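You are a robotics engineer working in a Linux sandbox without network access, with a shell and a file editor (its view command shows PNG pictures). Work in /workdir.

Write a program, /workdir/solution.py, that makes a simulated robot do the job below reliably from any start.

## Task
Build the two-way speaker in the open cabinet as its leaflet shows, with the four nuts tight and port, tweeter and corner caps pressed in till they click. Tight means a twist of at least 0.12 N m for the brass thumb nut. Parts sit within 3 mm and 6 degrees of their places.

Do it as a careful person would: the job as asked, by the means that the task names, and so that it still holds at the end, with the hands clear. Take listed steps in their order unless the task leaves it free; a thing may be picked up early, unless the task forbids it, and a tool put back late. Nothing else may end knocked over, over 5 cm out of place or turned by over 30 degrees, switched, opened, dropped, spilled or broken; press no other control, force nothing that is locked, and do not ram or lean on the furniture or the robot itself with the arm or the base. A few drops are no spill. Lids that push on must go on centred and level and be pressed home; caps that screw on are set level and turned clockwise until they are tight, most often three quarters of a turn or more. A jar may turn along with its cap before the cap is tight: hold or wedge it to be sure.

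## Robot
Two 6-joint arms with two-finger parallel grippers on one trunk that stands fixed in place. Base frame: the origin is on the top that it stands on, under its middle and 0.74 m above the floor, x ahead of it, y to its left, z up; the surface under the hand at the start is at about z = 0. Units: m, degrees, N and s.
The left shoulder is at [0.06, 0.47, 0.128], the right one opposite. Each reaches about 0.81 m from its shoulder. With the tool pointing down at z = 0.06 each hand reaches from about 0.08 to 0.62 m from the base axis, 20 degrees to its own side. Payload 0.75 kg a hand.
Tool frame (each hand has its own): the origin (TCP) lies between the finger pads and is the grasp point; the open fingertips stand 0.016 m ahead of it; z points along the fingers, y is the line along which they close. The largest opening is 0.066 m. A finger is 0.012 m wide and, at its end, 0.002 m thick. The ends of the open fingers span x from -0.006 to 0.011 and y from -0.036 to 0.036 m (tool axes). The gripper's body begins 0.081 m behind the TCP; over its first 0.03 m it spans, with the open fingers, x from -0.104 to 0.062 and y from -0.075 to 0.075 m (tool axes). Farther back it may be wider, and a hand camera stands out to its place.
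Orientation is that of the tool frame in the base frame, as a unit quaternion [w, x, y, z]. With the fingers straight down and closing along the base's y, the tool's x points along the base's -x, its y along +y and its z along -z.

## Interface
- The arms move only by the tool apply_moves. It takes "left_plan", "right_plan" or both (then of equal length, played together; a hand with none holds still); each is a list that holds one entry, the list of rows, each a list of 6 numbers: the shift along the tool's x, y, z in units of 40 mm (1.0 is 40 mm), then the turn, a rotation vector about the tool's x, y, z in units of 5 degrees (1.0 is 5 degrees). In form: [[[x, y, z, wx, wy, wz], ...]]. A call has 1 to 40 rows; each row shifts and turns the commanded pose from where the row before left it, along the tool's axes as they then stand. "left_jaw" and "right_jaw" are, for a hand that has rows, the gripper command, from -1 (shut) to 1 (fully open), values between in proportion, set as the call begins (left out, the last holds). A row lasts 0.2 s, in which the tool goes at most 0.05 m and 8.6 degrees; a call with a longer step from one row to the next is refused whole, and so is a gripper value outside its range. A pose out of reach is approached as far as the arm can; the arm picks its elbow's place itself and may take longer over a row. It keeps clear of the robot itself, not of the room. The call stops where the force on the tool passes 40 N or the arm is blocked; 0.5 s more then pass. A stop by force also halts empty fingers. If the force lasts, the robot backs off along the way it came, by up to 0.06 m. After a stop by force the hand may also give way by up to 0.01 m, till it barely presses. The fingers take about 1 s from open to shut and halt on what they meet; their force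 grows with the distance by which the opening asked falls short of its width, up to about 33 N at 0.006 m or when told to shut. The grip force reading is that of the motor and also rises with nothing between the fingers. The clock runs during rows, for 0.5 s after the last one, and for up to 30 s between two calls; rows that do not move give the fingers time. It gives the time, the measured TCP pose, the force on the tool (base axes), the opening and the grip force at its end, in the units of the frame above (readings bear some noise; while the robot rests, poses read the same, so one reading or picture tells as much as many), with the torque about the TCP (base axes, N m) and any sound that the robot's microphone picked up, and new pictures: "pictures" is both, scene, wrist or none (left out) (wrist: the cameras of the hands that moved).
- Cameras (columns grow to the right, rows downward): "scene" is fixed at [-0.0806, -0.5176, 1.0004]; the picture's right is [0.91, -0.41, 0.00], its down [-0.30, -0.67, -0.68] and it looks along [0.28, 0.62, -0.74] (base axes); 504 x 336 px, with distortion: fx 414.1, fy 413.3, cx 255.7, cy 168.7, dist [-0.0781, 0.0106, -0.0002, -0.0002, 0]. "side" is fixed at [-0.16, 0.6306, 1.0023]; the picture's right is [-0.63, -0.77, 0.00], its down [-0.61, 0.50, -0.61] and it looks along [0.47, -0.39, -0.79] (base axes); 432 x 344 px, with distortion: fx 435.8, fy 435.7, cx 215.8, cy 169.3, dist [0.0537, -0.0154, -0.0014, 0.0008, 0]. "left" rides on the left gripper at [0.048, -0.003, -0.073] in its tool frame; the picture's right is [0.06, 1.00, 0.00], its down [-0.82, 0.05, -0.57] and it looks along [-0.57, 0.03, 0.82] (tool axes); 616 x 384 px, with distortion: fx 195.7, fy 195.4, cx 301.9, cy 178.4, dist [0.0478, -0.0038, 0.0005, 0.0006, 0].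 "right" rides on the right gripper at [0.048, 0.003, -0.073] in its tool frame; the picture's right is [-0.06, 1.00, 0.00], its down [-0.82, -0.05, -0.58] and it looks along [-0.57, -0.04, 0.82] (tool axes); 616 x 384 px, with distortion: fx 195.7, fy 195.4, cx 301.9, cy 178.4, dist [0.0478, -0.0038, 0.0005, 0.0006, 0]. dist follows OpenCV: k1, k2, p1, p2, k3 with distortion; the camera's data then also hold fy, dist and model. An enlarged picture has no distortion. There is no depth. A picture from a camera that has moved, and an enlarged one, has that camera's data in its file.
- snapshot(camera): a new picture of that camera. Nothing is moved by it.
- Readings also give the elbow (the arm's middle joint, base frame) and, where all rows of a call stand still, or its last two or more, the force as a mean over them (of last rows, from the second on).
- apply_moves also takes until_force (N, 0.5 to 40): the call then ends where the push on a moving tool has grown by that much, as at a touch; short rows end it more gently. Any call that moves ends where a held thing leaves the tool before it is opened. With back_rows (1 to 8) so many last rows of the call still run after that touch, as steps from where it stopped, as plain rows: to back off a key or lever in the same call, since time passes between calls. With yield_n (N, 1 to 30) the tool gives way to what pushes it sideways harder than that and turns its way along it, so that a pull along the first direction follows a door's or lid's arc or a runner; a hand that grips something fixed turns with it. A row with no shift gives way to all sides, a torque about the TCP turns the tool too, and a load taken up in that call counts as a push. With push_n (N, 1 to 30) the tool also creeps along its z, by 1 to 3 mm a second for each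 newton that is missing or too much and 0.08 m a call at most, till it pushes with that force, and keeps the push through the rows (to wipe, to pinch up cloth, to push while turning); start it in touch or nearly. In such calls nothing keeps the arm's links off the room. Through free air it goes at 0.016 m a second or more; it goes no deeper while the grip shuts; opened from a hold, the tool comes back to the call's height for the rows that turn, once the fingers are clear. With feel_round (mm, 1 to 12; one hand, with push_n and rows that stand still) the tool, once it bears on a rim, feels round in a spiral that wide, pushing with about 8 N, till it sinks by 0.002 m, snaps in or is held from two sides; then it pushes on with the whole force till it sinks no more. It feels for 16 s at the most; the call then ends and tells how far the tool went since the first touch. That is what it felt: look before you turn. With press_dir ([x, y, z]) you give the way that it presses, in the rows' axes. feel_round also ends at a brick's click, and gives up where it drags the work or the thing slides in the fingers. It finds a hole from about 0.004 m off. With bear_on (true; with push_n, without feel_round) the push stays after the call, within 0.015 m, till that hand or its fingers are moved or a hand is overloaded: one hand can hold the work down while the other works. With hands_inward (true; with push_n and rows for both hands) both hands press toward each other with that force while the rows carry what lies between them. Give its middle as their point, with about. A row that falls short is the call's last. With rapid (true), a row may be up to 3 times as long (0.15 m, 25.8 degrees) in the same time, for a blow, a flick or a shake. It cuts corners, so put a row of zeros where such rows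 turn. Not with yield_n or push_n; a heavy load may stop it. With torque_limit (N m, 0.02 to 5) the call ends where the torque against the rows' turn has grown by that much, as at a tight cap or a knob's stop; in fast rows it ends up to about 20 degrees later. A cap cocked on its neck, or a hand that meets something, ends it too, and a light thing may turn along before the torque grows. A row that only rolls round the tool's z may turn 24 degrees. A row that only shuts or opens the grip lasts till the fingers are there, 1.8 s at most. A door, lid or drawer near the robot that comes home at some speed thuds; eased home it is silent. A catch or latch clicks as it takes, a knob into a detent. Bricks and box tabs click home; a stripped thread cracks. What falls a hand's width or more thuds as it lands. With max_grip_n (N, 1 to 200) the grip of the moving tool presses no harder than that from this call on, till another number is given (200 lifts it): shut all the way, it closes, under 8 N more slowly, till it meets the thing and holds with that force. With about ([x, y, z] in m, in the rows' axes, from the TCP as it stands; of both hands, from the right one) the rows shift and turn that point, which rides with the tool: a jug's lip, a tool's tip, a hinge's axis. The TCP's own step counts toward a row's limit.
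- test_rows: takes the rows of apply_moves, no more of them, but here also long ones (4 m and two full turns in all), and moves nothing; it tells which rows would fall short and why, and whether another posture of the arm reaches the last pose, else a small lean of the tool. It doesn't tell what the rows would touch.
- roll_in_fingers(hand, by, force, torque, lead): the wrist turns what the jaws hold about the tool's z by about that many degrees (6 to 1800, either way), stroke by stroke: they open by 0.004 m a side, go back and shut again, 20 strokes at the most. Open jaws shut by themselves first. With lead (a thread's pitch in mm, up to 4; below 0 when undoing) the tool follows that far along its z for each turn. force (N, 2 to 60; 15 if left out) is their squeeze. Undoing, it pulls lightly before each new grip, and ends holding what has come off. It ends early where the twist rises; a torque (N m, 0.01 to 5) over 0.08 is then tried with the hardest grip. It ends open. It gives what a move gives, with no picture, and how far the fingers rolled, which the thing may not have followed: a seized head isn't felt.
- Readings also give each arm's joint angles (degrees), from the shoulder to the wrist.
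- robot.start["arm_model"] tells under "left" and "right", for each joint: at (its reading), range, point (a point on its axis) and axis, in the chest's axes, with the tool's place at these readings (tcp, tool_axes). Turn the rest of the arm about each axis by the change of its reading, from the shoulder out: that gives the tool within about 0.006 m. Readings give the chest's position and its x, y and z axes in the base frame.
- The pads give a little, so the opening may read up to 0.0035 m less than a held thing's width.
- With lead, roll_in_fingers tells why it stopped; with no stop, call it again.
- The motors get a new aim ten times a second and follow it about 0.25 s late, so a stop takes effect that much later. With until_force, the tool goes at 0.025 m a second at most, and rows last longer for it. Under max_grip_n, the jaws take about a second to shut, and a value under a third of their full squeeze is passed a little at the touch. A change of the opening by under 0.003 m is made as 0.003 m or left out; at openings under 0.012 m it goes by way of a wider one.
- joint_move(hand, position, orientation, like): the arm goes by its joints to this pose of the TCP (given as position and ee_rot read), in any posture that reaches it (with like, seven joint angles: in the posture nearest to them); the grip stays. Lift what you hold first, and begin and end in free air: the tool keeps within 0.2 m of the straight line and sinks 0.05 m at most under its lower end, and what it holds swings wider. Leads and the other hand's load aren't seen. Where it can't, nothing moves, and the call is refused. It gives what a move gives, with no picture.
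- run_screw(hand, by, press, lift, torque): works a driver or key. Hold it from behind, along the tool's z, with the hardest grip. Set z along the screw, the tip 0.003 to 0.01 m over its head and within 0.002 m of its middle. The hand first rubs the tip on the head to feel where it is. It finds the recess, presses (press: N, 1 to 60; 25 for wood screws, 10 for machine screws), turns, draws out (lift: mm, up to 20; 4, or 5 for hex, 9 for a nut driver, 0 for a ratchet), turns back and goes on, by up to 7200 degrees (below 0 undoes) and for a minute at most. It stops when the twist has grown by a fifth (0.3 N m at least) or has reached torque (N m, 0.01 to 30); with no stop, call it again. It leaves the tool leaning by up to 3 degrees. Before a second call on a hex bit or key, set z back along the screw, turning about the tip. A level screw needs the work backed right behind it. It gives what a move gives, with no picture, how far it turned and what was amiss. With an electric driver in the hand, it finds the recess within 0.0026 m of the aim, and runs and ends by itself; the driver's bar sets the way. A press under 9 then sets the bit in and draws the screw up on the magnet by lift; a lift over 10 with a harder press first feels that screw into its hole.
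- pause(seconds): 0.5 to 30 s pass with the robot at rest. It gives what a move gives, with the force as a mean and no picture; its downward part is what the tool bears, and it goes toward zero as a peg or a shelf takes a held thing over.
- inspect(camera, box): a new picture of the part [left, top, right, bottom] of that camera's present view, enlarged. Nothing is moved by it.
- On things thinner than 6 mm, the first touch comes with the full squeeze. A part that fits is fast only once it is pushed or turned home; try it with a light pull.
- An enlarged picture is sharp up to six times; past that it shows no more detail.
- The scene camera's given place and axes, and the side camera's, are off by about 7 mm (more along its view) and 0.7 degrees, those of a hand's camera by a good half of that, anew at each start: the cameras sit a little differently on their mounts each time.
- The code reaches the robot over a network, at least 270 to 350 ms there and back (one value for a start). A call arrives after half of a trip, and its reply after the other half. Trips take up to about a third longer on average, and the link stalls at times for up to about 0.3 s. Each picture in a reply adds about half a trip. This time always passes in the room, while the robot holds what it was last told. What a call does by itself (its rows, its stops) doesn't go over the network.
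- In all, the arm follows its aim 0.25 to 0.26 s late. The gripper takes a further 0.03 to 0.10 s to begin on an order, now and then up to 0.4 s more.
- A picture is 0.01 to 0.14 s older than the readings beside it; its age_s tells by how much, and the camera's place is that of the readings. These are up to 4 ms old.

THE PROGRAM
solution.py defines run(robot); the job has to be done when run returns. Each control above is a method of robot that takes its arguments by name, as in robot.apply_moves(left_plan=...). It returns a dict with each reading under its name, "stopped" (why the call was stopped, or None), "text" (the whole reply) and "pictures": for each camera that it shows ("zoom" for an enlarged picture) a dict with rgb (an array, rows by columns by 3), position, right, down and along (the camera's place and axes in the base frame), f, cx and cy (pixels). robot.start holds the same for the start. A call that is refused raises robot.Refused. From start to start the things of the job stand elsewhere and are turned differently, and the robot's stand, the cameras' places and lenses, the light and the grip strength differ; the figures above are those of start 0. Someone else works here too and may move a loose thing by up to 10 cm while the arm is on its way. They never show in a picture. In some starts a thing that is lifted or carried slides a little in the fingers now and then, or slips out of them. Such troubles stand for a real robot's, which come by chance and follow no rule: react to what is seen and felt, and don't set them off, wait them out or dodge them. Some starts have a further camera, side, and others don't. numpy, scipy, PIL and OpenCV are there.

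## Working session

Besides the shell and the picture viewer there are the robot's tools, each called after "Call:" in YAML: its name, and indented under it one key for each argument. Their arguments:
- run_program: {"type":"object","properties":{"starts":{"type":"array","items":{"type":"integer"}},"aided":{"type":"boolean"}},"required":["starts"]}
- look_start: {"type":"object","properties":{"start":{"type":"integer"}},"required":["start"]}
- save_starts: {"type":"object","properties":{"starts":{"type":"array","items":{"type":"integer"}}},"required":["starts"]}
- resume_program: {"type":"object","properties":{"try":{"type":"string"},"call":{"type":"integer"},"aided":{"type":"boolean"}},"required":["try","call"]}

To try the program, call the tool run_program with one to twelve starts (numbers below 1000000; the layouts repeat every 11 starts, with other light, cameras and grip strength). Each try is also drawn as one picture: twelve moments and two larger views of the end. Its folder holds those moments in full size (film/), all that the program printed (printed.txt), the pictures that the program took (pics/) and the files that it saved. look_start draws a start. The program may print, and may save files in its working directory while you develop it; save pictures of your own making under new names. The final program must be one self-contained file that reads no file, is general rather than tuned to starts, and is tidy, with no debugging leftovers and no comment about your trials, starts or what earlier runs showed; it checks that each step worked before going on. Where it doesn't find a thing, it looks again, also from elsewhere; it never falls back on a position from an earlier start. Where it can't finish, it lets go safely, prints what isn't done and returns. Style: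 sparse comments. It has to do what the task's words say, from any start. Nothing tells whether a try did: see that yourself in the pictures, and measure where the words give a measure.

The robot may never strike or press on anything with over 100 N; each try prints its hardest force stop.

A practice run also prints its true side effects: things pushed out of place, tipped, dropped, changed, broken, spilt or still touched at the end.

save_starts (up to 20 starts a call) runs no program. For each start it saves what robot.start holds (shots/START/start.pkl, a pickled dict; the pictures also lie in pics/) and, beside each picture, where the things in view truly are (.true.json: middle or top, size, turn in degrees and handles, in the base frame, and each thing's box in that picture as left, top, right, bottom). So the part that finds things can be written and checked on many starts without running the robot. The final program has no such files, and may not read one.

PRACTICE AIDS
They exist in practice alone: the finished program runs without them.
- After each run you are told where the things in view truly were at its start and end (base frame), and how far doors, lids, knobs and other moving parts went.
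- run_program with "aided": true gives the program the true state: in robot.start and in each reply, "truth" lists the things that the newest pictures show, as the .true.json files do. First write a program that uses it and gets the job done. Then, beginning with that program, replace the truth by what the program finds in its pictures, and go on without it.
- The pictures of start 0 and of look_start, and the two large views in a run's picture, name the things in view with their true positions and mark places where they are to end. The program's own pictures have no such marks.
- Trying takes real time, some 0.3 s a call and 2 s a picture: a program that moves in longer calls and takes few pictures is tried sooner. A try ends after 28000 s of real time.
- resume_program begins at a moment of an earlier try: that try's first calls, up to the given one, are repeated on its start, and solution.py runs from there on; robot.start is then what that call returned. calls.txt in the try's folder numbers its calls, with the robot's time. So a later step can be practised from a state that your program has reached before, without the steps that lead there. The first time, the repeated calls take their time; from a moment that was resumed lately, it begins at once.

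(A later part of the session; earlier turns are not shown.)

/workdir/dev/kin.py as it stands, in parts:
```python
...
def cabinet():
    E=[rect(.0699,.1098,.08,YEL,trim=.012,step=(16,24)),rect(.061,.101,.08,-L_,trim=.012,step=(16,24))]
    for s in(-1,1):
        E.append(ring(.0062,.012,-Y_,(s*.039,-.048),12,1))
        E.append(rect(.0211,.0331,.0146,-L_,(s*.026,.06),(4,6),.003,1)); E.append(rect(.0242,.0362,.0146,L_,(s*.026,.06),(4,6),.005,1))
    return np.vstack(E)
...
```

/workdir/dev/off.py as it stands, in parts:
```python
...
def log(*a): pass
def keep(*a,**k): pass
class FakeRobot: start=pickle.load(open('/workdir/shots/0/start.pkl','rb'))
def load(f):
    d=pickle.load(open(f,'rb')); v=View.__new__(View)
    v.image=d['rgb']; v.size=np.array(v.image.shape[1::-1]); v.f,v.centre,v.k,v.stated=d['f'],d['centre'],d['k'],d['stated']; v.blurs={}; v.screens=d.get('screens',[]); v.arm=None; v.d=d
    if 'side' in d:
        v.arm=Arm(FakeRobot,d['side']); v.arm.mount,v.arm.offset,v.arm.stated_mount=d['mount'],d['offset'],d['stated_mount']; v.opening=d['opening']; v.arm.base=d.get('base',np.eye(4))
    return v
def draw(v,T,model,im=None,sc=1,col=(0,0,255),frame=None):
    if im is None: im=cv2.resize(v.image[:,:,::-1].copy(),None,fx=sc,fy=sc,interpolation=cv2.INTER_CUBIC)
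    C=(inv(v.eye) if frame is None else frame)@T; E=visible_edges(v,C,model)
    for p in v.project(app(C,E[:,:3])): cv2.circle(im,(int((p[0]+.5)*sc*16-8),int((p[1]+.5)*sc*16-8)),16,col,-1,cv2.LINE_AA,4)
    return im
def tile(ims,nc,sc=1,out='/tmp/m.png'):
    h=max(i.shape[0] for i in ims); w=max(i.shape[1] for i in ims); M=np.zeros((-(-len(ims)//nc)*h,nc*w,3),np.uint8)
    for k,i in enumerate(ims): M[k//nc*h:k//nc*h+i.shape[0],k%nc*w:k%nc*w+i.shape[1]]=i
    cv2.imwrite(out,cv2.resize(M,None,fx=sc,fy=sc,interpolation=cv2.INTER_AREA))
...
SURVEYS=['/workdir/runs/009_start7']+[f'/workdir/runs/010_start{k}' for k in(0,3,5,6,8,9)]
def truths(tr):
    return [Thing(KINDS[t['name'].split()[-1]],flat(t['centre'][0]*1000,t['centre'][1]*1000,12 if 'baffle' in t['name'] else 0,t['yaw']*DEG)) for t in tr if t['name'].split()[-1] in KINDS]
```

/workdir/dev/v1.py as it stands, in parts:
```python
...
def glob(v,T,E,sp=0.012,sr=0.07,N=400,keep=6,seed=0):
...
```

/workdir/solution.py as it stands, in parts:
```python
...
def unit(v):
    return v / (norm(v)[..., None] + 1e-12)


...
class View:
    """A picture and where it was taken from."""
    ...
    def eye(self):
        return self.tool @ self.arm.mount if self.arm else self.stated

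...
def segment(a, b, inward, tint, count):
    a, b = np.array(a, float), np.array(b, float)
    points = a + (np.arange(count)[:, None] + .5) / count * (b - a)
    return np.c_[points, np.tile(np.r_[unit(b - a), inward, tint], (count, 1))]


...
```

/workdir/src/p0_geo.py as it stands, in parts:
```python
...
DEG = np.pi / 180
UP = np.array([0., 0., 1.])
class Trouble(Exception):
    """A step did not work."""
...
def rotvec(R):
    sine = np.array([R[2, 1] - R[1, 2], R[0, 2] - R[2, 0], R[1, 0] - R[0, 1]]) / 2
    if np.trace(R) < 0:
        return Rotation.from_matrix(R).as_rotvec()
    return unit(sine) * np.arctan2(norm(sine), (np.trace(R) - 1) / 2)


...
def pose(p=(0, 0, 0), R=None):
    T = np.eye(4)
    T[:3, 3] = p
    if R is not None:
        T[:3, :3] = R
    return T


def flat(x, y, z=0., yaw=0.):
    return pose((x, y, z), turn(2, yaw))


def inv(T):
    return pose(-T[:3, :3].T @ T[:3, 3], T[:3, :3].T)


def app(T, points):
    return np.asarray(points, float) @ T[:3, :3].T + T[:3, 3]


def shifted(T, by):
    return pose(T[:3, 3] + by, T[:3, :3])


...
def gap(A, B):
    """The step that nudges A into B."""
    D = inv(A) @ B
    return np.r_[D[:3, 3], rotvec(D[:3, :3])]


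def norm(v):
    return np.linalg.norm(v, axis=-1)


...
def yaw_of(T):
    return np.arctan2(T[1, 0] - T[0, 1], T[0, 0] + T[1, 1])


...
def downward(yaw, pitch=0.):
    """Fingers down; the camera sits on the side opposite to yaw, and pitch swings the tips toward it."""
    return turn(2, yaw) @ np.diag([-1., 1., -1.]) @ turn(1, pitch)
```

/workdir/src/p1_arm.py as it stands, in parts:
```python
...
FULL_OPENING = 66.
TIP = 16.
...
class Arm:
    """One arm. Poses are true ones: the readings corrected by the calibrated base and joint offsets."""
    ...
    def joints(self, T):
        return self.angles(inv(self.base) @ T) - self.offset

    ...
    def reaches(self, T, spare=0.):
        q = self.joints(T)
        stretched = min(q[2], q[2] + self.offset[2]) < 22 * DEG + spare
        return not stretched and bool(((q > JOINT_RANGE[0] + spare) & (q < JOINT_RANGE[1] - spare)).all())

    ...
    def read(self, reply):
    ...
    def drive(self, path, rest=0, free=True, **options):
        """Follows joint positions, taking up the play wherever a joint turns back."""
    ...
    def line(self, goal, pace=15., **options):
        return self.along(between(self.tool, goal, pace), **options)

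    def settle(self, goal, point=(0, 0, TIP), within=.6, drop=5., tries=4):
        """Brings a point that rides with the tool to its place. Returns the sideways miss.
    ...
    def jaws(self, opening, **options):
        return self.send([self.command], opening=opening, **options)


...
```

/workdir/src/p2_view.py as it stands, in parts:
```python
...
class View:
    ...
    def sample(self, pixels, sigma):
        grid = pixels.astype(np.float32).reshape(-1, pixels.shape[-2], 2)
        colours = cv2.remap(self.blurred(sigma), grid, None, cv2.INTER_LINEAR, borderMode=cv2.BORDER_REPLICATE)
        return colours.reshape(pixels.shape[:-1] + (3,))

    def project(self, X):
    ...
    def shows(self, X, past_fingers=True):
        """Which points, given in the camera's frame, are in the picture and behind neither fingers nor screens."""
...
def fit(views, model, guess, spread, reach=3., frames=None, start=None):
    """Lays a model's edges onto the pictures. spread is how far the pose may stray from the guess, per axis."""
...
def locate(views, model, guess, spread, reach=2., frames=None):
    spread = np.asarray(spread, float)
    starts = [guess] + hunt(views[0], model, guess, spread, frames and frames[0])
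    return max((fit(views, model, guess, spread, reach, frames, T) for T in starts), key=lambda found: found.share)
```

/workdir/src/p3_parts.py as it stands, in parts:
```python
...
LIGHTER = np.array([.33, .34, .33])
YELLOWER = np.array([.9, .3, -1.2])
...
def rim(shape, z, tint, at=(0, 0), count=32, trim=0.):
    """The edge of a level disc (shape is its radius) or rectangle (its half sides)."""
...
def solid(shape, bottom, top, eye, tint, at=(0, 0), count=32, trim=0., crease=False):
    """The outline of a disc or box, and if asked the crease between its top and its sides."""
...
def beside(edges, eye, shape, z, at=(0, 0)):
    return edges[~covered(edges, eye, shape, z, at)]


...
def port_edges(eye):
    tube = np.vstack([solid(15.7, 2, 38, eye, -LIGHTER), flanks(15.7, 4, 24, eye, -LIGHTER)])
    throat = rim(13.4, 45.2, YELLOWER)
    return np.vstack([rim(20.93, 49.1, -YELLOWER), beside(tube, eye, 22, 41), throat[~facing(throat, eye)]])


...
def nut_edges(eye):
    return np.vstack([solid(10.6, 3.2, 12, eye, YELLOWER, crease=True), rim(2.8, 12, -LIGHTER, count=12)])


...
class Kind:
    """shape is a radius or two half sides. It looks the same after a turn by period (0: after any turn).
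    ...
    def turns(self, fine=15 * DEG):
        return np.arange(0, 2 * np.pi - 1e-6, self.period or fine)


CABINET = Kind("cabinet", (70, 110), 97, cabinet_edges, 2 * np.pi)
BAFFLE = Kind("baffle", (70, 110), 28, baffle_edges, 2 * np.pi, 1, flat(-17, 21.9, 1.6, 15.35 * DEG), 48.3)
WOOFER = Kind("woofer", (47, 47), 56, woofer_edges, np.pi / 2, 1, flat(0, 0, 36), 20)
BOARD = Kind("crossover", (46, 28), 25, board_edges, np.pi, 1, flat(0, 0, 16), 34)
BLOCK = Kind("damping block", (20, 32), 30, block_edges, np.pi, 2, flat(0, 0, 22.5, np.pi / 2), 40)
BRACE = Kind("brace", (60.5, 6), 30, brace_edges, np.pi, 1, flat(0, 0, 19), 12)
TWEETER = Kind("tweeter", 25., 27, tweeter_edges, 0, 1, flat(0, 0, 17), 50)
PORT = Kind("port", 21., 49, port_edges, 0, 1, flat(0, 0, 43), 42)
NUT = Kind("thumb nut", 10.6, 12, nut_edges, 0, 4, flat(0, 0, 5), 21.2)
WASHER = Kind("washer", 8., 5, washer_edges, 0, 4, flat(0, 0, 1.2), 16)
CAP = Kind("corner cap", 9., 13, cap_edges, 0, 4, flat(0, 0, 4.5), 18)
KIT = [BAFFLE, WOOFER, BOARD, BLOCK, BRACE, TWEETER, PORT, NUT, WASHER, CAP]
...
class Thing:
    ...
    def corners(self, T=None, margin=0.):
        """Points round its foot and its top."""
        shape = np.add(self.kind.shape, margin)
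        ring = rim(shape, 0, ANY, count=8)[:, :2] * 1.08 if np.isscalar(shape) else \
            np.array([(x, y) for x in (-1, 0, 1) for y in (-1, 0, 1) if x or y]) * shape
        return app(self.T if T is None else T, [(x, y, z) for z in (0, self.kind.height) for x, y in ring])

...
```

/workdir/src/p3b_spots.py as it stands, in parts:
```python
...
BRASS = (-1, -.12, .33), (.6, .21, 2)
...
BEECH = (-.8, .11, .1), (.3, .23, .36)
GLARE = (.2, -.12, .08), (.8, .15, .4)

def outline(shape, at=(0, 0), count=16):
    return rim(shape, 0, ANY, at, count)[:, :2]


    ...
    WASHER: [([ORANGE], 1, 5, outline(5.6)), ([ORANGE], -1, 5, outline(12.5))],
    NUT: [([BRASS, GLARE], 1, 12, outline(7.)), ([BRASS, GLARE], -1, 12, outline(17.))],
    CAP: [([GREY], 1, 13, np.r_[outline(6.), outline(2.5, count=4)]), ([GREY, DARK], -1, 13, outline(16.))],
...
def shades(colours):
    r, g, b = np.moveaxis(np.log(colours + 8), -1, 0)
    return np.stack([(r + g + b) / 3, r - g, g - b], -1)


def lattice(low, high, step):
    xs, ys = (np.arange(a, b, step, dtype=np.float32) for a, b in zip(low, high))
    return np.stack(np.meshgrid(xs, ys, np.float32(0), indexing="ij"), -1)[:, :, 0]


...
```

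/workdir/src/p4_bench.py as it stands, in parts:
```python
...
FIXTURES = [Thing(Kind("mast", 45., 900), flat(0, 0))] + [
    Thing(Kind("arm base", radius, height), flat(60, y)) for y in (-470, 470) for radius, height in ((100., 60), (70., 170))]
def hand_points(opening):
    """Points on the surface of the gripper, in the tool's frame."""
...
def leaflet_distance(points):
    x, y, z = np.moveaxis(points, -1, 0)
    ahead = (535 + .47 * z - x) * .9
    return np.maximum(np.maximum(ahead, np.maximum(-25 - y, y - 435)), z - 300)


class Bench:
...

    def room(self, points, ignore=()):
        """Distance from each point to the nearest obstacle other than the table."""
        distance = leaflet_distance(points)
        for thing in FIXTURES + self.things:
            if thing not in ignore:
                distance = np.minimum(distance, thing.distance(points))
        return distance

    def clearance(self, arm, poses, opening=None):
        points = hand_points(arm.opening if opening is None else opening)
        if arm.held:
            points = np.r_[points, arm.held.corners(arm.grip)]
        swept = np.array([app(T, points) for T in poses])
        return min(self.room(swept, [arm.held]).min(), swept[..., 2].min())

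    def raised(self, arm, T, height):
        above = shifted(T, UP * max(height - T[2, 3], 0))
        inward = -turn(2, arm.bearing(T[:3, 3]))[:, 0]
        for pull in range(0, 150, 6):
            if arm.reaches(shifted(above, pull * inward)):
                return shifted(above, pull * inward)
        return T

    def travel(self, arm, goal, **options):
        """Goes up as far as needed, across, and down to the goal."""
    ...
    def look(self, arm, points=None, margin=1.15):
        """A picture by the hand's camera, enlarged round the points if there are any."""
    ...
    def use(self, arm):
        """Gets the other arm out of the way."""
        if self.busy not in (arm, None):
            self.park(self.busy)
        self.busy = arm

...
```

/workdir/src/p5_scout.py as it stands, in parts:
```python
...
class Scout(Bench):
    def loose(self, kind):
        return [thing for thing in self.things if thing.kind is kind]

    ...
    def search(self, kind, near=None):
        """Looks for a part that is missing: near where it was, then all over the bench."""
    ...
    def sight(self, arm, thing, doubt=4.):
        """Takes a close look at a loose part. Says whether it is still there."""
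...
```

View /tmp/m.png

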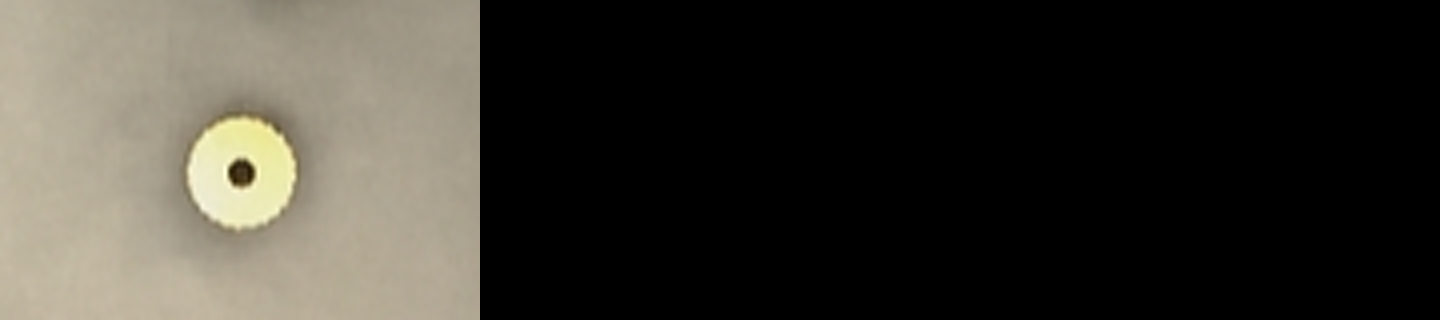

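```bash
cd /workdir && python3 - <<'E'
s=open('src/p3b_spots.py').read()
s=s.replace("GLARE = (.2, -.12, .08), (.8, .15, .4)","GLARE = (.12, -.16, -.05), (.9, .2, .6)\nSHADOW = (-9, -1, -1), (-.35, 1, 2)")
s=s.replace("NUT: [([BRASS, GLARE], 1, 12, outline(7.)), ([BRASS, GLARE], -1, 12, outline(17.))],","NUT: [([BRASS, GLARE], 1, 12, outline(7.)), ([BRASS], -1, 12, outline(17.)), ([SHADOW, BRASS], 1, 12, np.zeros((1, 2)))],")
open('src/p3b_spots.py','w').write(s)
s=open('src/p3_parts.py').read()
s=s.replace("solid(10.6, 3.2, 12, eye, YELLOWER, crease=True)","solid(10.6, 3.2, 12, eye, .7 * YELLOWER + .4 * LIGHTER, crease=True)")
s=s.replace("rim(20.93, 49.1, -YELLOWER)","rim(20.93, 48.1, -YELLOWER)").replace("rim(13.4, 45.2, YELLOWER)","rim(13.4, 44.2, YELLOWER)").replace("solid(15.7, 2, 38, eye","solid(15.7, 1, 37, eye").replace("beside(tube, eye, 22, 41)","beside(tube, eye, 22, 40)")
s=s.replace('Kind("port", 21., 49, port_edges, 0, 1, flat(0, 0, 43), 42)','Kind("port", 21., 48, port_edges, 0, 1, flat(0, 0, 42), 42)')
open('src/p3_parts.py','w').write(s)
E
cat > src/p6_hands.py <<'E'

# ---------------------------------------------------------------- taking and putting down

PAD = 3.
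HOVER = 32.
TOOL_IN_HOLD = pose(R=downward(0))


def pad_point(kind):
    """The point between the fingertips that goes to the part's hold. A nut has to be on the wrist's axis."""
    return np.array([0 if kind is NUT else PAD, 0, TIP])


def open_width(kind):
    return min(kind.width + (14 if kind is BLOCK else 10), FULL_OPENING)


def backed(T, by):
    return shifted(T, -by * T[:3, 2])


class Grasp:
    """A way to take a part: the turn about its upright, a skew of the fingers, and their lean."""

    def __init__(self, arm, spin, skew=0., pitch=0.):
        self.arm, self.spin, self.skew, self.pitch = arm, spin, skew, pitch
        self.cost, self.room = 0., 0.

    def tool(self, kind, T):
        hold = T @ (flat(0, 0, 0, self.spin) @ kind.hold if kind is not BAFFLE else kind.hold @ flat(0, 0, 0, self.spin))
        R = hold[:3, :3] @ downward(self.skew, self.pitch)
        lift = max(np.sin(self.pitch) * -(8.2 - PAD), np.sin(self.pitch) * (PAD + 1.8), 0) if kind is WASHER else 0
        return pose(hold[:3, 3] + lift * UP - R @ pad_point(kind), R)


class Hands(Scout):
    def strain(self, arm, poses):
        """How awkward these poses are for the arm; infinite if it can't take one of them."""
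        if not all(arm.reaches(T, 2 * DEG) for T in poses):
            return np.inf
        q = arm.joints(poses[0])
        return abs(q[5]) + abs(q[3]) + 4 * max(50 * DEG - q[2], 0) + 4 * max(25 * DEG - q[4], 0)

    def hand_room(self, T, opening, ignore):
        points = hand_points(opening)
        swept = np.array([app(backed(T, by), points) for by in (0, 12, HOVER)])
        near = [thing for thing in self.things if thing not in ignore and thing.distance(T[:3, 3]) < 230]
        return min(self.room(swept, near).min(), swept[0, points[:, 2] < -30, 2].min())

    def clutter(self, thing, T):
        """The share of the ground under the fingertips that didn't look like bare bench."""
        if thing.view is None or thing.kind.hold[2, 3] > 18 or thing.kind is BAFFLE:
            return 0.
        half = open_width(thing.kind) / 2
        points = app(T, [(x, side * (half + y), TIP) for x in (-3, 3, 9) for y in (1, 5) for side in (-1, 1)])
        X = app(inv(thing.view.eye), np.c_[points[:, :2], np.full(len(points), 10)])
        shade = shades(thing.view.sample(thing.view.project(X)[None], .8)[0]) - thing.view.arm.table
        return np.mean((abs(shade[:, 1:]) > (.08, .13)).any(1) & thing.view.shows(X))

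    def best_grasp(self, thing, arms, pitches, skews=(0,)):
        kind, grasps = thing.kind, []
        for arm in arms:
            for spin in (0, np.pi) if kind is BAFFLE else kind.turns():
                for skew in skews if kind.period else (0,):
                    for pitch in pitches:
                        grasp = Grasp(arm, spin, skew * DEG, pitch * DEG)
                        T = grasp.tool(kind, thing.T)
                        grasp.cost = self.strain(arm, [T, shifted(T, 7 * UP), backed(T, HOVER)])
                        if grasp.cost == np.inf:
                            continue
                        grasp.room = self.hand_room(T, open_width(kind), [thing])
                        grasp.cost += 1.2 * max(7 - grasp.room, 0) + abs(pitch) / 8 + abs(skew) / 6
                        grasp.cost += 8 * self.clutter(thing, T)
                        grasp.cost += 5 * sum(norm(rotvec(R.T @ T[:3, :3])) < .5 for R in thing.failed)
                        grasps.append(grasp)
        return min(grasps, key=lambda grasp: grasp.cost, default=None)

    def plan_grasp(self, thing):
        """The left hand takes the part upright if it can. If not, either hand takes it as it can."""
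        grasp = self.best_grasp(thing, [self.left], [0])
        if grasp is None or grasp.room < 2.5:
            others = self.best_grasp(thing, [self.left, self.right], [0, -12, 12, -24, 24, -33, 33, -40, 40, -46, 46, -52],
                                     (0, -12, 12, -24, 24))
            grasp = others or grasp
        if grasp is None:
            raise Trouble(f"the {thing.kind.name} is out of reach")
        return grasp

    def take(self, thing, grasp):
        """Picks a part up. Says whether the hand holds it."""
        arm, kind = grasp.arm, thing.kind
        self.use(arm)
        self.travel(arm, backed(grasp.tool(kind, thing.T), HOVER), opening=open_width(kind))
        before = thing.T
        if not self.sight(arm, thing):
            self.things.remove(thing)
            self.search(kind, thing.T[:3, 3])
            return False
        if norm(thing.T[:2, 3] - before[:2, 3]) > 5:
            return False
        T = grasp.tool(kind, thing.T)
        depth = kind.height - kind.hold[2, 3] if kind is not BAFFLE else 7
        arm.line(backed(T, depth + 6), 8, rest=1)
        miss = arm.settle(T, pad_point(kind), 1., min(depth + 1, 6), 3)
        high = (app(arm.tool, pad_point(kind)) - app(T, pad_point(kind)))[2]
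        log('take', kind.name, arm.side, 'spin', grasp.spin / DEG, 'pitch', grasp.pitch / DEG, 'room', grasp.room, 'miss', miss, 'high', high)
        if miss > 3.5 or high > 2.5:
            thing.failed.append(T[:3, :3])
            arm.line(backed(T, HOVER))
            return False
        grip = inv(arm.tool) @ thing.T
        arm.jaws(0)
        log('shut', arm.opening, arm.reply[arm.side + '_finger_force'])
        hold = app(grip, kind.hold[:3, 3])
        arm.grip = shifted(grip, [0, -hold[1], 0])
        if grasp.skew:
            arm.grip = inv(Grasp(arm, grasp.spin, 0, grasp.pitch).tool(kind, thing.T)) @ thing.T
        if self.grips(arm, kind):
            arm.held = thing
            self.things.remove(thing)
            arm.line(shifted(arm.tool, 7 * UP), 4)
            arm.line(self.raised(arm, arm.tool, arm.tool[2, 3] + 22), 10, rest=1)
            if self.grips(arm, kind) and self.sight_held(arm, 2.):
                return True
            arm.line(shifted(T, UP), 6)
            self.things.append(thing)
            arm.held = None
        thing.failed.append(T[:3, :3])
        arm.jaws(open_width(kind))
        arm.line(backed(T, HOVER))
        return False

    def grips(self, arm, kind):
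        return -(12 if kind is BLOCK else 5) < arm.opening - kind.width < 2.5

    def sight_held(self, arm, doubt=1.):
        """Measures how the part sits in the fingers."""
        thing = arm.held
        view = self.look(arm, thing.corners(arm.tool @ arm.grip, 2 * doubt), 1)
        spread = np.array([.8, .8, .5, .025, .025, .012 if thing.kind.period else .001]) * doubt
        frames = [inv(arm.mount)]
        found = fit([view], thing.kind.edges, arm.grip, spread, 1.5 * doubt, frames)
        if found.share < .65:
            found = locate([view], thing.kind.edges, arm.grip, spread * 2.5, 2, frames)
        keep('held', view, grip=found.T, guess=arm.grip, kind=thing.kind.name)
        log('held', thing.kind.name, found.share, found.count, gap(arm.grip, found.T)[:3], gap(arm.grip, found.T)[3:] / DEG)
        if found.share > .5:
            arm.grip = found.T
        return found.share > .5

    def let_go(self, arm, opening):
        arm.jaws(opening)
        arm.held = None

    def set_down(self, arm):
        """Puts the held part on a free place where the left hand can take it upright."""
        thing, best = arm.held, (np.inf, None)
        grid = lattice((110, -90), (480, 230), 20).reshape(-1, 3)
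        room = self.room(grid + 4 * UP, self.things) - np.max(thing.kind.shape)
        room = np.minimum(room, self.cabinet.distance(grid + 4 * UP) - 80)
        cost = np.maximum(35 - room, 0) / 3 + np.maximum(norm(grid[:, :2] - self.left.shoulder[:2]) - 480, 0) / 25
        for k in np.argsort(cost)[:40]:
            for yaw in np.arange(0, 360, 30) * DEG:
                T = flat(*grid[k, :2], 0, yaw)
                tool = T @ inv(arm.grip)
                total = cost[k] + self.strain(arm, [tool, shifted(tool, 25 * UP)])
                if total < best[0]:
                    total += max(8 - self.hand_room(tool, open_width(thing.kind), []), 0)
                    best = min(best, (total, T), key=lambda entry: entry[0])
        if best[1] is None:
            raise Trouble("there is no free place on the bench")
        T = best[1]
        self.travel(arm, shifted(T, 22 * UP) @ inv(arm.grip))
        if not (self.grips(arm, thing.kind) and self.sight_held(arm)):
            return self.recover_slip(arm)
        arm.line(shifted(T, 4 * UP) @ inv(arm.grip), 6)
        arm.line(shifted(T, -.7 * UP) @ inv(arm.grip), 1.5)
        rest = arm.tool @ arm.grip
        log('set down', thing.kind.name, rest[:3, 3])
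        self.let_go(arm, open_width(thing.kind))
        arm.line(backed(arm.tool, HOVER), 10)
        self.things.append(Thing(thing.kind, flat(*rest[:2, 3], 0, yaw_of(rest))))

    def recover_slip(self, arm):
        raise Trouble('slip')

    def fetch(self, kind):
        """Gets a part of this kind into the left hand."""
        for attempt in range(10):
            if not self.loose(kind):
                self.search(kind)
            thing = min(self.loose(kind), key=lambda thing: norm(thing.T[:2, 3] - self.left.shoulder[:2]))
            grasp = self.plan_grasp(thing)
            if self.take(thing, grasp):
                if grasp.arm is self.left and not (grasp.pitch or grasp.skew):
                    return
                self.set_down(grasp.arm)
        raise Trouble(f"the {kind.name} could not be picked up")
E
python3 - <<'E'
s=open('/workdir/src/p4_bench.py').read()
s=s.replace('''    def room(self, points, ignore=()):
        """Distance from each point to the nearest obstacle other than the table."""
        distance = leaflet_distance(points)
        for thing in FIXTURES + self.things:
            if thing not in ignore:
                distance = np.minimum(distance, thing.distance(points))
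        return distance
''','''    def room(self, points, things):
        """Distance from each point to the nearest of these things and of the fixtures."""
        return np.min([leaflet_distance(points)] + [thing.distance(points) for thing in FIXTURES + things], 0)
''').replace("self.room(swept, [arm.held]).min()","self.room(swept, self.things).min()")
open('/workdir/src/p4_bench.py','w').write(s)
E
cat > /tmp/a.py <<'E'
exec(open('/workdir/dev/off.py').read())
import json
NAMES={k.name:k for k in KIT+[CABINET]}
L=pickle.load(open('/workdir/dev/layouts.pkl','rb'))
for s in range(11):
    B=Hands(FakeRobot); d=[k for k in L if k.endswith(f'start{s}')]
    if d: B.things=[Thing(NAMES[n],T) for n,T in L[d[0]]]
    else:
        tr={}
        for cam in('scene','side','left','right'):
            f=f'/workdir/shots/{s}/pics/000_{cam}.true.json'
            if os.path.exists(f):
                for t in json.load(open(f))['things']: tr[t['name'],tuple(t['centre'])]=t
        B.things=truths(tr.values())
    B.cabinet=[t for t in B.things if t.kind is CABINET][0]; out=[]; t0=time.time()
    for kind in(BOARD,BLOCK,BRACE,BAFFLE,TWEETER,PORT,WOOFER,WASHER,NUT,CAP):
        if kind is WASHER: B.cabinet.kind=Kind('c',(70,110),109)
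        for th in sorted(B.loose(kind),key=lambda t:norm(t.T[:2,3]-B.left.shoulder[:2])):
            try:
                g=B.plan_grasp(th)
                if g.pitch or g.skew or g.arm is B.right or g.room<5: out.append(f'{kind.name.split()[-1]}({th.T[0,3]:.0f},{th.T[1,3]:.0f}) {g.arm.side[0]} p{g.pitch/DEG:.0f} s{g.skew/DEG:.0f} r{g.room:.0f};')
            except Trouble as e: out.append(f'!!{e} {th.T[:2,3]} {yaw_of(th.T)/DEG:.0f}')
            B.things.remove(th)
    print(s,round(time.time()-t0),*out)
E
python3 /tmp/a.py
```

```text
0 1 block(251,181) l p12 s0 r7; tweeter(339,-77) r p0 s0 r27; nut(466,42) l p-12 s0 r14; cap(197,336) l p12 s0 r9; cap(232,283) l p24 s0 r9;
1 1 block(274,-98) r p0 s0 r45; tweeter(380,-129) r p0 s0 r58; port(617,-78) r p-40 s0 r12; washer(461,-99) r p0 s0 r25; washer(523,-165) r p0 s0 r15; nut(406,120) l p12 s0 r10; nut(518,-117) r p0 s0 r7; cap(384,249) l p24 s0 r8;
2 2 crossover(124,-151) r p0 s0 r55; block(485,53) l p-12 s0 r8; block(611,-114) r p-40 s-24 r52; port(363,-180) r p0 s0 r86; washer(241,97) r p-24 s0 r15; washer(469,3) l p-12 s0 r10; washer(254,-165) r p0 s0 r56; washer(488,-180) r p0 s0 r46; nut(326,-66) r p0 s0 r60; nut(462,-101) r p0 s0 r22;
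3 2 block(467,35) l p-12 s0 r8; brace(553,510) l p0 s0 r5; tweeter(600,-99) r p-33 s0 r13; port(291,-100) r p0 s0 r44; washer(96,-144) r p0 s0 r10; washer(346,-84) r p0 s0 r56; washer(464,-170) r p0 s0 r56; nut(140,-127) r p0 s0 r49; nut(435,-56) r p0 s0 r20; nut(530,-89) r p-12 s0 r10;
4 2 block(617,-112) r p-33 s0 r40; port(435,-127) r p0 s0 r57; washer(263,54) l p12 s0 r7; washer(257,-104) r p0 s0 r40; washer(266,-169) r p0 s0 r56; washer(491,-75) r p0 s0 r7; nut(430,54) r p-24 s0 r15; nut(149,-150) r p0 s0 r60;
5 2 block(457,12) l p-12 s0 r18; block(489,-70) r p-12 s0 r15; tweeter(264,-137) r p0 s0 r34; port(566,-64) r p-24 s0 r9; washer(399,52) l p12 s0 r22; washer(327,-126) r p0 s0 r50; washer(511,-159) r p0 s0 r16; nut(420,-79) r p0 s0 r13; nut(412,-117) r p0 s0 r60; cap(222,275) l p-12 s0 r6;
6 2 crossover(58,118) l p12 s0 r11; block(487,46) l p-12 s0 r8; block(389,-142) r p0 s0 r61; tweeter(637,-109) r p-40 s0 r11; port(545,-77) r p-12 s0 r10; washer(501,-160) r p0 s0 r22; nut(200,158) l p-12 s0 r12; nut(258,-88) r p0 s0 r60; cap(195,253) l p-12 s0 r13; cap(460,311) l p-12 s0 r7;
7 2 block(438,-102) r p0 s0 r26; block(648,-72) r p-52 s24 r7; port(355,-109) r p0 s0 r74; washer(90,6) r p24 s0 r10; washer(481,103) l p24 s0 r9; washer(421,-49) r p0 s0 r28; nut(468,185) l p-12 s0 r6; nut(171,-170) r p0 s0 r60; nut(498,-19) r p-24 s0 r8; nut(556,-122) r p-12 s0 r12;
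8 2 crossover(362,-169) r p0 s0 r27; block(498,-2) l p-24 s0 r27; tweeter(528,-115) r p-12 s0 r15; port(340,-82) r p0 s0 r32; nut(91,28) l p24 s0 r14; nut(509,133) l p0 s0 r-1; nut(414,-63) r p0 s0 r38; nut(619,-87) r p-33 s0 r10; cap(179,296) l p-12 s0 r9; cap(147,231) l p12 s0 r10;
9 1 block(473,65) l p0 s-24 r0; block(475,-187) r p0 s0 r59; tweeter(673,-68) r p-52 s0 r14; washer(38,-71) r p24 s0 r9; washer(394,-72) r p0 s0 r18; nut(440,-94) r p0 s0 r38; cap(507,253) l p33 s0 r1;
10 1 block(479,124) l p-12 s-24 r-5; block(490,50) l p-12 s-12 r7; tweeter(155,-140) r p0 s0 r72; port(479,-17) r p-12 s0 r18; washer(265,-105) r p0 s0 r56; washer(372,-127) r p0 s0 r56; nut(272,138) l p24 s0 r10; cap(208,273) l p-12 s0 r12;
```

```bash
cd /workdir && ls runs/011_start7/film | head -20 && cat > /tmp/a.py <<'E'
import cv2,numpy as np,glob
fs=sorted(glob.glob('/workdir/runs/010_start0/film/*.png'))
print([(f.split('/')[-1],cv2.imread(f).shape) for f in fs][-4:])
E
python3 /tmp/a.py
```

```text
00_0s.png
01_17s.png
02_32s.png
03_48s.png
04_65s.png
05_83s.png
06_95s.png
07_112s.png
08_135s.png
09_159s.png
10_191s.png
11_225s.png
[('08_296s.png', (400, 640, 3)), ('09_371s.png', (400, 640, 3)), ('10_469s.png', (400, 640, 3)), ('11_580s.png', (400, 640, 3))]
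```

View /workdir/runs/010_start0/film.png

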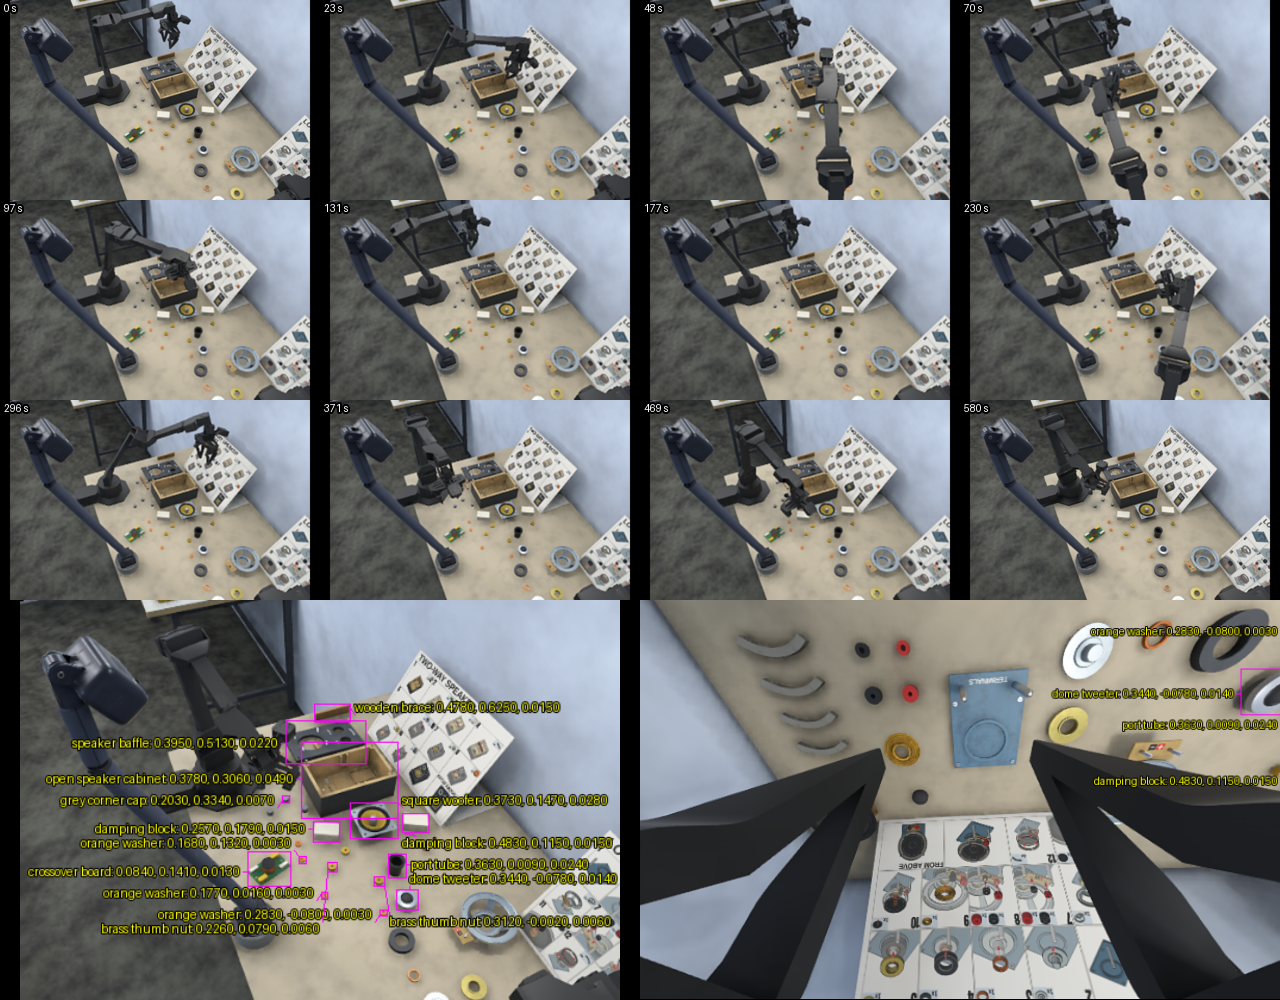

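```bash
cd /workdir && cat > build.sh <<'E'
#!/bin/bash
cd /workdir; cat src/p*.py dev/devlog.py dev/$1.py > solution.py; python3 -m py_compile solution.py
E
chmod +x build.sh; cat > dev/devlog.py <<'E'


import pickle, time, traceback, os
np.set_printoptions(precision=2, suppress=True, linewidth=200)
_LOG = open('log.txt', 'a')
_T0 = time.time()
_N = dict(keep=0, calls=0, t=0.)
def log(*a):
    print('[%d %.0fs]' % (_N['calls'], _N['t']), *[round(float(v), 2) if isinstance(v, (float, np.floating)) else v for v in a], file=_LOG, flush=True)
def keep(name, view, **more):
    a = view.arm
    d = dict(jpg=cv2.imencode('.png', view.image)[1], f=view.f, centre=view.centre, k=view.k, stated=view.stated, eye=view.eye, **more)
    if a: d.update(side=a.side, opening=view.opening, mount=a.mount, offset=a.offset, base=a.base, stated_mount=a.stated_mount, screens=view.screens, table=a.table)
    os.makedirs('k', exist_ok=True)
    pickle.dump(d, open('k/%04d_%s.pkl' % (_N['calls'], name), 'wb'))
class Spy:
    def __init__(self, robot): self._r = robot; self.start = robot.start; self.Refused = robot.Refused
    def __getattr__(self, name):
        def call(**k):
            r = getattr(self._r, name)(**k); _N['calls'] += 1; _N['t'] = r.get('time', _N['t'])
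            extra = {key: v for key, v in r.items() if not key.startswith(('left', 'right', 'chest')) and key not in ('time', 'pictures', 'text', 'truth') and v}
            if extra: log('  ~', name, str(extra)[:400])
            return r
        return call
def save_state(B, tag):
    arms = {a.side: dict(base=a.base, offset=a.offset, mount=a.mount, stated_mount=a.stated_mount, command=a.command, table=a.table, grip=a.grip, held=a.held and a.held.kind.name, mount_samples=a.mount_samples[:8]) for a in (B.left, B.right)}
    os.makedirs('st', exist_ok=True)
    pickle.dump(dict(arms=arms, things=[(t.kind.name, t.T) for t in B.things], fitted=[(t.kind.name, t.T) for t in B.fitted], busy=B.busy and B.busy.side, calls=_N['calls'], pics=B.robot.start['pictures']), open('st/%04d_%s.pkl' % (_N['calls'], tag), 'wb'))
    log('=== state', tag)
def load_state(B, f):
    d = pickle.load(open(f, 'rb')); names = {k.name: k for k in KIT + [CABINET]}
    for a in (B.left, B.right):
        s = d['arms'][a.side]; a.__dict__.update(s); a.held = s['held'] and Thing(names[s['held']], np.eye(4))
    B.things = [Thing(names[n], T) for n, T in d['things']]; B.cabinet = B.things[0]
    B.fitted = [Thing(names[n], T) for n, T in d['fitted']]; B.busy = d['busy'] and getattr(B, d['busy']); _N['calls'] = d['calls']
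E
python3 - <<'E'
s=open('dev/off.py').read()
s=s.replace("v.image=d['rgb'];","v.image=d['rgb'] if 'rgb' in d else cv2.imdecode(d['jpg'],1);").replace("v.arm.base=d.get('base',np.eye(4))","v.arm.base=d.get('base',np.eye(4)); v.arm.table=d.get('table')")
s+='''
NAMES={k.name:k for k in KIT+[CABINET]}
'''
open('dev/off.py','w').write(s)
E
cat > dev/e7.py <<'E'
def run(robot):
    try: main(Spy(robot))
    except Exception: log(traceback.format_exc()); print('EXC')
def main(robot):
    B=Hands(robot); a=B.right; sc=View(robot.start['pictures']['scene']); e=sc.eye[:3,3]
    p=np.array([330.,-250,330]); d=unit(p-e); side=unit(np.cross(d,UP)); up=np.cross(side,d)
    Rs=[np.c_[side,np.cross(-up,side),-up],np.c_[d,np.cross(-up,d),-up],np.c_[-d,np.cross(-up,-d),-up]]
    for n,R in enumerate(Rs):
        T=pose(p,R); log(a.reaches(T),a.joints(T)/DEG)
        if not a.reaches(T): continue
        B.travel(a,T,opening=(66,66,20)[n])
        c=sc.project(app(inv(sc.eye),app(a.tool,(0,0,-80))))
        r=robot.inspect(camera='scene',box=[int(c[0]-105),int(c[1]-70),int(c[0]+105),int(c[1]+70)])
        keep('hand',View(r['pictures']['zoom']),tool=a.tool,op=a.opening)
E
./build.sh e7
cat > /tmp/a.py <<'E'
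exec(open('/workdir/dev/off.py').read())
def card(w,lean,h=300):
    up=np.array([np.sin(lean),0,np.cos(lean)])
    return lambda eye:np.vstack([segment((0,-w,1),(0,w,1),up,LIGHTER-YELLOWER*.7,60)]+[segment((0,s*w,1),(0,s*w,1)+up*160,(0,-s,0),LIGHTER-.7*YELLOWER,20) for s in(-1,1)])
ims=[]
for d in SURVEYS:
    V=[load(f'{d}/s{k}.pkl') for k in (7,3,8,2,6)]
    best=max(((locate(V,card(w,25*DEG),flat(550,y),[15,12,.5,.002,.1,.02],6),w) for w in(200,) for y in (130,170,210,250)),key=lambda f:f[0].count)
    f=best[0]; f,w=max(((fit(V,card(w,25*DEG),shifted(f.T,(0,dy,0)),[15,12,.5,.002,.1,.02],10),w) for w in range(180,231,6) for dy in (w-200,200-w)),key=lambda f:f[0].count)
    print(d[-6:],round(f.share,2),w,f.T[:3,3],'yaw',round(yaw_of(f.T)/DEG,1),'lean',round(25+rotvec(f.T[:3,:3])[1]/DEG,1))
    if len(ims)<6: ims+=[draw(v,f.T,card(w,25*DEG)) for v in V[:3]]
tile(ims,3,.7)
E
python3 /tmp/a.py
```

```text
start7 0.62 180 [537.32 173.81   1.87] yaw -0.2 lean 30.0
start0 0.61 180 [537.5  258.48  -0.  ] yaw 0.3 lean 38.0
start3 0.69 210 [534.19 204.5    1.66] yaw -1.8 lean 29.8
start5 0.65 204 [558.3  179.69   0.53] yaw 0.8 lean 27.3
start6 0.43 216 [557.27 183.1    0.7 ] yaw -0.1 lean 27.6
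start8 0.59 210 [554.3  217.62  -0.19] yaw -0.4 lean 23.4
start9 0.66 180 [551.27 182.39   0.77] yaw -2.6 lean 28.7
```

Call:
run_program:
  starts: [0]

```text
start 0: the program ran to its end; ended at 0 s after 0 calls; force stops 0; side effects: none; picture: runs/012_start0/film.png
truly, at the start (base frame, m): open speaker cabinet middle [0.378, 0.306, 0.049], turned -92.0 degrees; crossover board middle [0.084, 0.141, 0.013], turned 17.0 degrees; wooden brace middle [0.478, 0.625, 0.015], turned -180.0 degrees; damping block middle [0.257, 0.179, 0.015], turned 60.0 degrees; damping block middle [0.483, 0.115, 0.015], turned -120.0 degrees; speaker baffle middle [0.395, 0.513, 0.022], turned -92.0 degrees; square woofer middle [0.373, 0.147, 0.028], turned -95.0 degrees; orange washer middle [0.178, 0.181, 0.003], turned -175.0 degrees; orange washer middle [0.283, -0.08, 0.003], turned -157.0 degrees; orange washer middle [0.177, 0.016, 0.003], turned -62.0 degrees; orange washer middle [0.168, 0.132, 0.003], turned 95.0 degrees; port tube middle [0.363, 0.009, 0.024], turned 180.0 degrees; dome tweeter middle [0.344, -0.078, 0.014], turned 179.0 degrees; brass thumb nut middle [0.312, -0.002, 0.006], turned 174.0 degrees; grey corner cap middle [0.203, 0.334, 0.007], turned -37.0 degrees; brass thumb nut middle [0.226, 0.079, 0.006], turned -62.0 degrees
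truly, at the end (base frame, m): open speaker cabinet middle [0.378, 0.306, 0.049], turned -92.0 degrees; crossover board middle [0.084, 0.141, 0.013], turned 17.0 degrees; wooden brace middle [0.478, 0.625, 0.015], turned -180.0 degrees; damping block middle [0.257, 0.179, 0.015], turned 60.0 degrees; damping block middle [0.483, 0.115, 0.015], turned -120.0 degrees; speaker baffle middle [0.395, 0.513, 0.022], turned -92.0 degrees; square woofer middle [0.373, 0.147, 0.028], turned -95.0 degrees; orange washer middle [0.178, 0.181, 0.003], turned -175.0 degrees; orange washer middle [0.283, -0.08, 0.003], turned -157.0 degrees; orange washer middle [0.177, 0.016, 0.003], turned -62.0 degrees; orange washer middle [0.168, 0.132, 0.003], turned 95.0 degrees; port tube middle [0.363, 0.009, 0.024], turned 180.0 degrees; dome tweeter middle [0.344, -0.078, 0.014], turned 179.0 degrees; brass thumb nut middle [0.312, -0.002, 0.006], turned 174.0 degrees; grey corner cap middle [0.203, 0.334, 0.007], turned -37.0 degrees; brass thumb nut middle [0.226, 0.079, 0.006], turned -62.0 degrees
```

```bash
cd /workdir && cat runs/012_start0/log.txt
```

```text
[0 0s] False [ 37.25  39.7   25.21  16.86 168.37 -71.01]
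[0 0s] False [  37.25   39.7    25.21   16.86  168.37 -161.01]
[0 0s] False [ 37.25  39.7   25.21  16.86 168.37  18.99]
```

View /tmp/m.png

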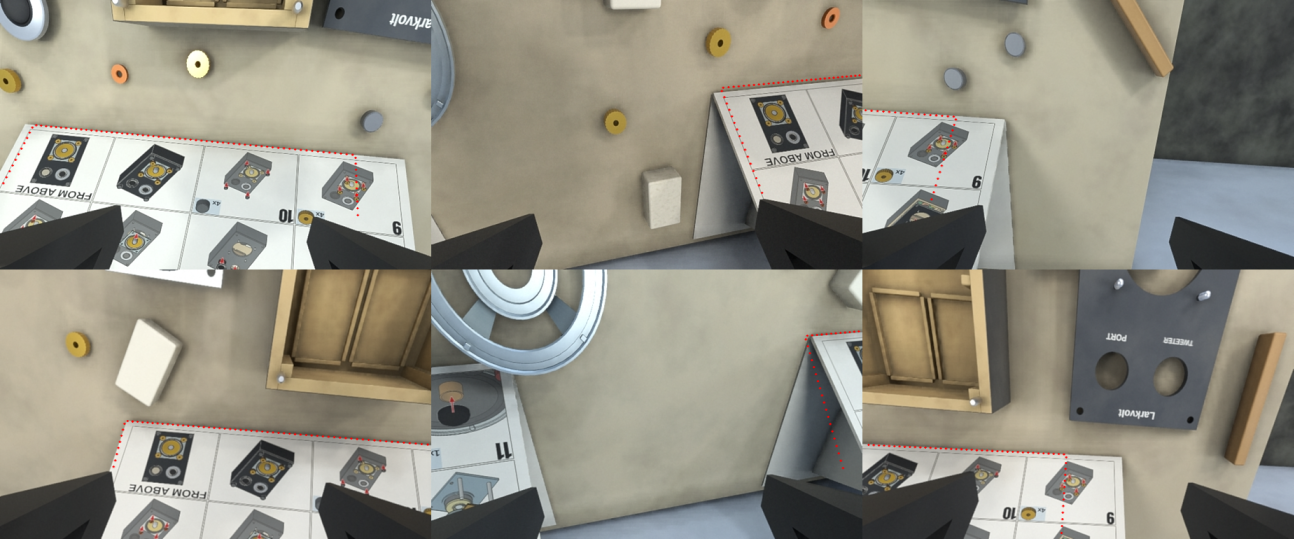

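```bash
cd /workdir && cat > dev/e7.py <<'E'
def run(robot):
    try: main(Spy(robot))
    except Exception: log(traceback.format_exc()); print('EXC')
def main(robot):
    B=Hands(robot); a=B.left; sc=View(robot.start['pictures']['scene']); e=sc.eye[:3,3]
    p=np.array([500.,250,380]); d=unit(p-e); z=unit(np.cross(d,UP)); up=np.cross(z,d)
    for n,x in enumerate((-up,d,-d)):
        T=pose(p,np.c_[x,np.cross(z,x),z]); log(a.reaches(T),a.joints(T)/DEG)
        if not a.reaches(T): continue
        q=a.joints(T); a.drive([a.q+(q-a.q)*t for t in np.linspace(.05,1,25)],rest=3,opening=(66,66,20)[n])
        c=sc.project(app(inv(sc.eye),app(a.tool,(0,0,-80))))
        r=robot.inspect(camera='scene',box=[int(c[0]-66),max(int(c[1]-48),0),int(c[0]+66),max(int(c[1]-48),0)+88])
        keep('hand',View(r['pictures']['zoom']),tool=a.tool,op=a.opening)
E
./build.sh e7; cat > /tmp/b.py <<'E'
exec(open('/workdir/dev/off.py').read())
a=Arm(FakeRobot,'left'); sc=View(FakeRobot.start['pictures']['scene']); e=sc.eye[:3,3]
p=np.array([500.,250,380]); d=unit(p-e); z=unit(np.cross(d,UP)); up=np.cross(z,d)
for x in(-up,d,-d): T=pose(p,np.c_[x,np.cross(z,x),z]); print(a.reaches(T),a.joints(T)/DEG,sc.project(app(inv(sc.eye),p)))
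E
python3 /tmp/b.py
```

```text
False [ 19.5  -10.77 111.11 119.5   20.33 -88.3 ] [335.43  66.47]
False [  19.5   -10.77  111.11  119.5    20.33 -178.3 ] [335.43  66.47]
False [ 19.5  -10.77 111.11 119.5   20.33   1.7 ] [335.43  66.47]
```

```bash
cd /workdir && sed -i 's/p=np.array(\[500.,250,380\]); d=unit(p-e); z=unit(np.cross(d,UP)); up=np.cross(z,d)/p=np.array([480.,250,300]); d=unit(p-e); z=rot(d*.45)@unit(np.cross(d,UP)); up=np.cross(z,d)/' /tmp/b.py dev/e7.py && python3 /tmp/b.py && ./build.sh e7
```

```text
True [ 13.3   -7.45 109.61  72.19  38.09 -44.24] [325.38  92.58]
True [  13.3    -7.45  109.61   72.19   38.09 -134.24] [325.38  92.58]
True [ 13.3   -7.45 109.61  72.19  38.09  45.76] [325.38  92.58]
```

Call:
run_program:
  starts: [0]

```text
start 0: the program ran to its end; ended at 21 s after 6 calls; force stops 0; side effects: none; picture: runs/013_start0/film.png
truly, at the start (base frame, m): open speaker cabinet middle [0.378, 0.306, 0.049], turned -92.0 degrees; crossover board middle [0.084, 0.141, 0.013], turned 17.0 degrees; wooden brace middle [0.478, 0.625, 0.015], turned -180.0 degrees; damping block middle [0.257, 0.179, 0.015], turned 60.0 degrees; damping block middle [0.483, 0.115, 0.015], turned -120.0 degrees; speaker baffle middle [0.395, 0.513, 0.022], turned -92.0 degrees; square woofer middle [0.373, 0.147, 0.028], turned -95.0 degrees; orange washer middle [0.178, 0.181, 0.003], turned -175.0 degrees; orange washer middle [0.283, -0.08, 0.003], turned -157.0 degrees; orange washer middle [0.177, 0.016, 0.003], turned -62.0 degrees; orange washer middle [0.168, 0.132, 0.003], turned 95.0 degrees; port tube middle [0.363, 0.009, 0.024], turned 180.0 degrees; dome tweeter middle [0.344, -0.078, 0.014], turned 179.0 degrees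; brass thumb nut middle [0.312, -0.002, 0.006], turned 174.0 degrees; grey corner cap middle [0.203, 0.334, 0.007], turned -37.0 degrees; brass thumb nut middle [0.226, 0.079, 0.006], turned -62.0 degrees
truly, at the end (base frame, m): open speaker cabinet middle [0.378, 0.306, 0.049], turned -92.0 degrees; crossover board middle [0.084, 0.141, 0.013], turned 17.0 degrees; wooden brace middle [0.478, 0.625, 0.015], turned -180.0 degrees; damping block middle [0.257, 0.179, 0.015], turned 60.0 degrees; damping block middle [0.483, 0.115, 0.015], turned -120.0 degrees; speaker baffle middle [0.395, 0.513, 0.022], turned -92.0 degrees; square woofer middle [0.373, 0.147, 0.028], turned -95.0 degrees; orange washer middle [0.178, 0.181, 0.003], turned -175.0 degrees; orange washer middle [0.283, -0.08, 0.003], turned -157.0 degrees; orange washer middle [0.177, 0.016, 0.003], turned -62.0 degrees; orange washer middle [0.168, 0.132, 0.003], turned 95.0 degrees; port tube middle [0.363, 0.009, 0.024], turned 180.0 degrees; dome tweeter middle [0.344, -0.078, 0.014], turned 179.0 degrees; brass thumb nut middle [0.312, -0.002, 0.006], turned 174.0 degrees; grey corner cap middle [0.203, 0.334, 0.007], turned -37.0 degrees; brass thumb nut middle [0.226, 0.079, 0.006], turned -62.0 degrees
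```

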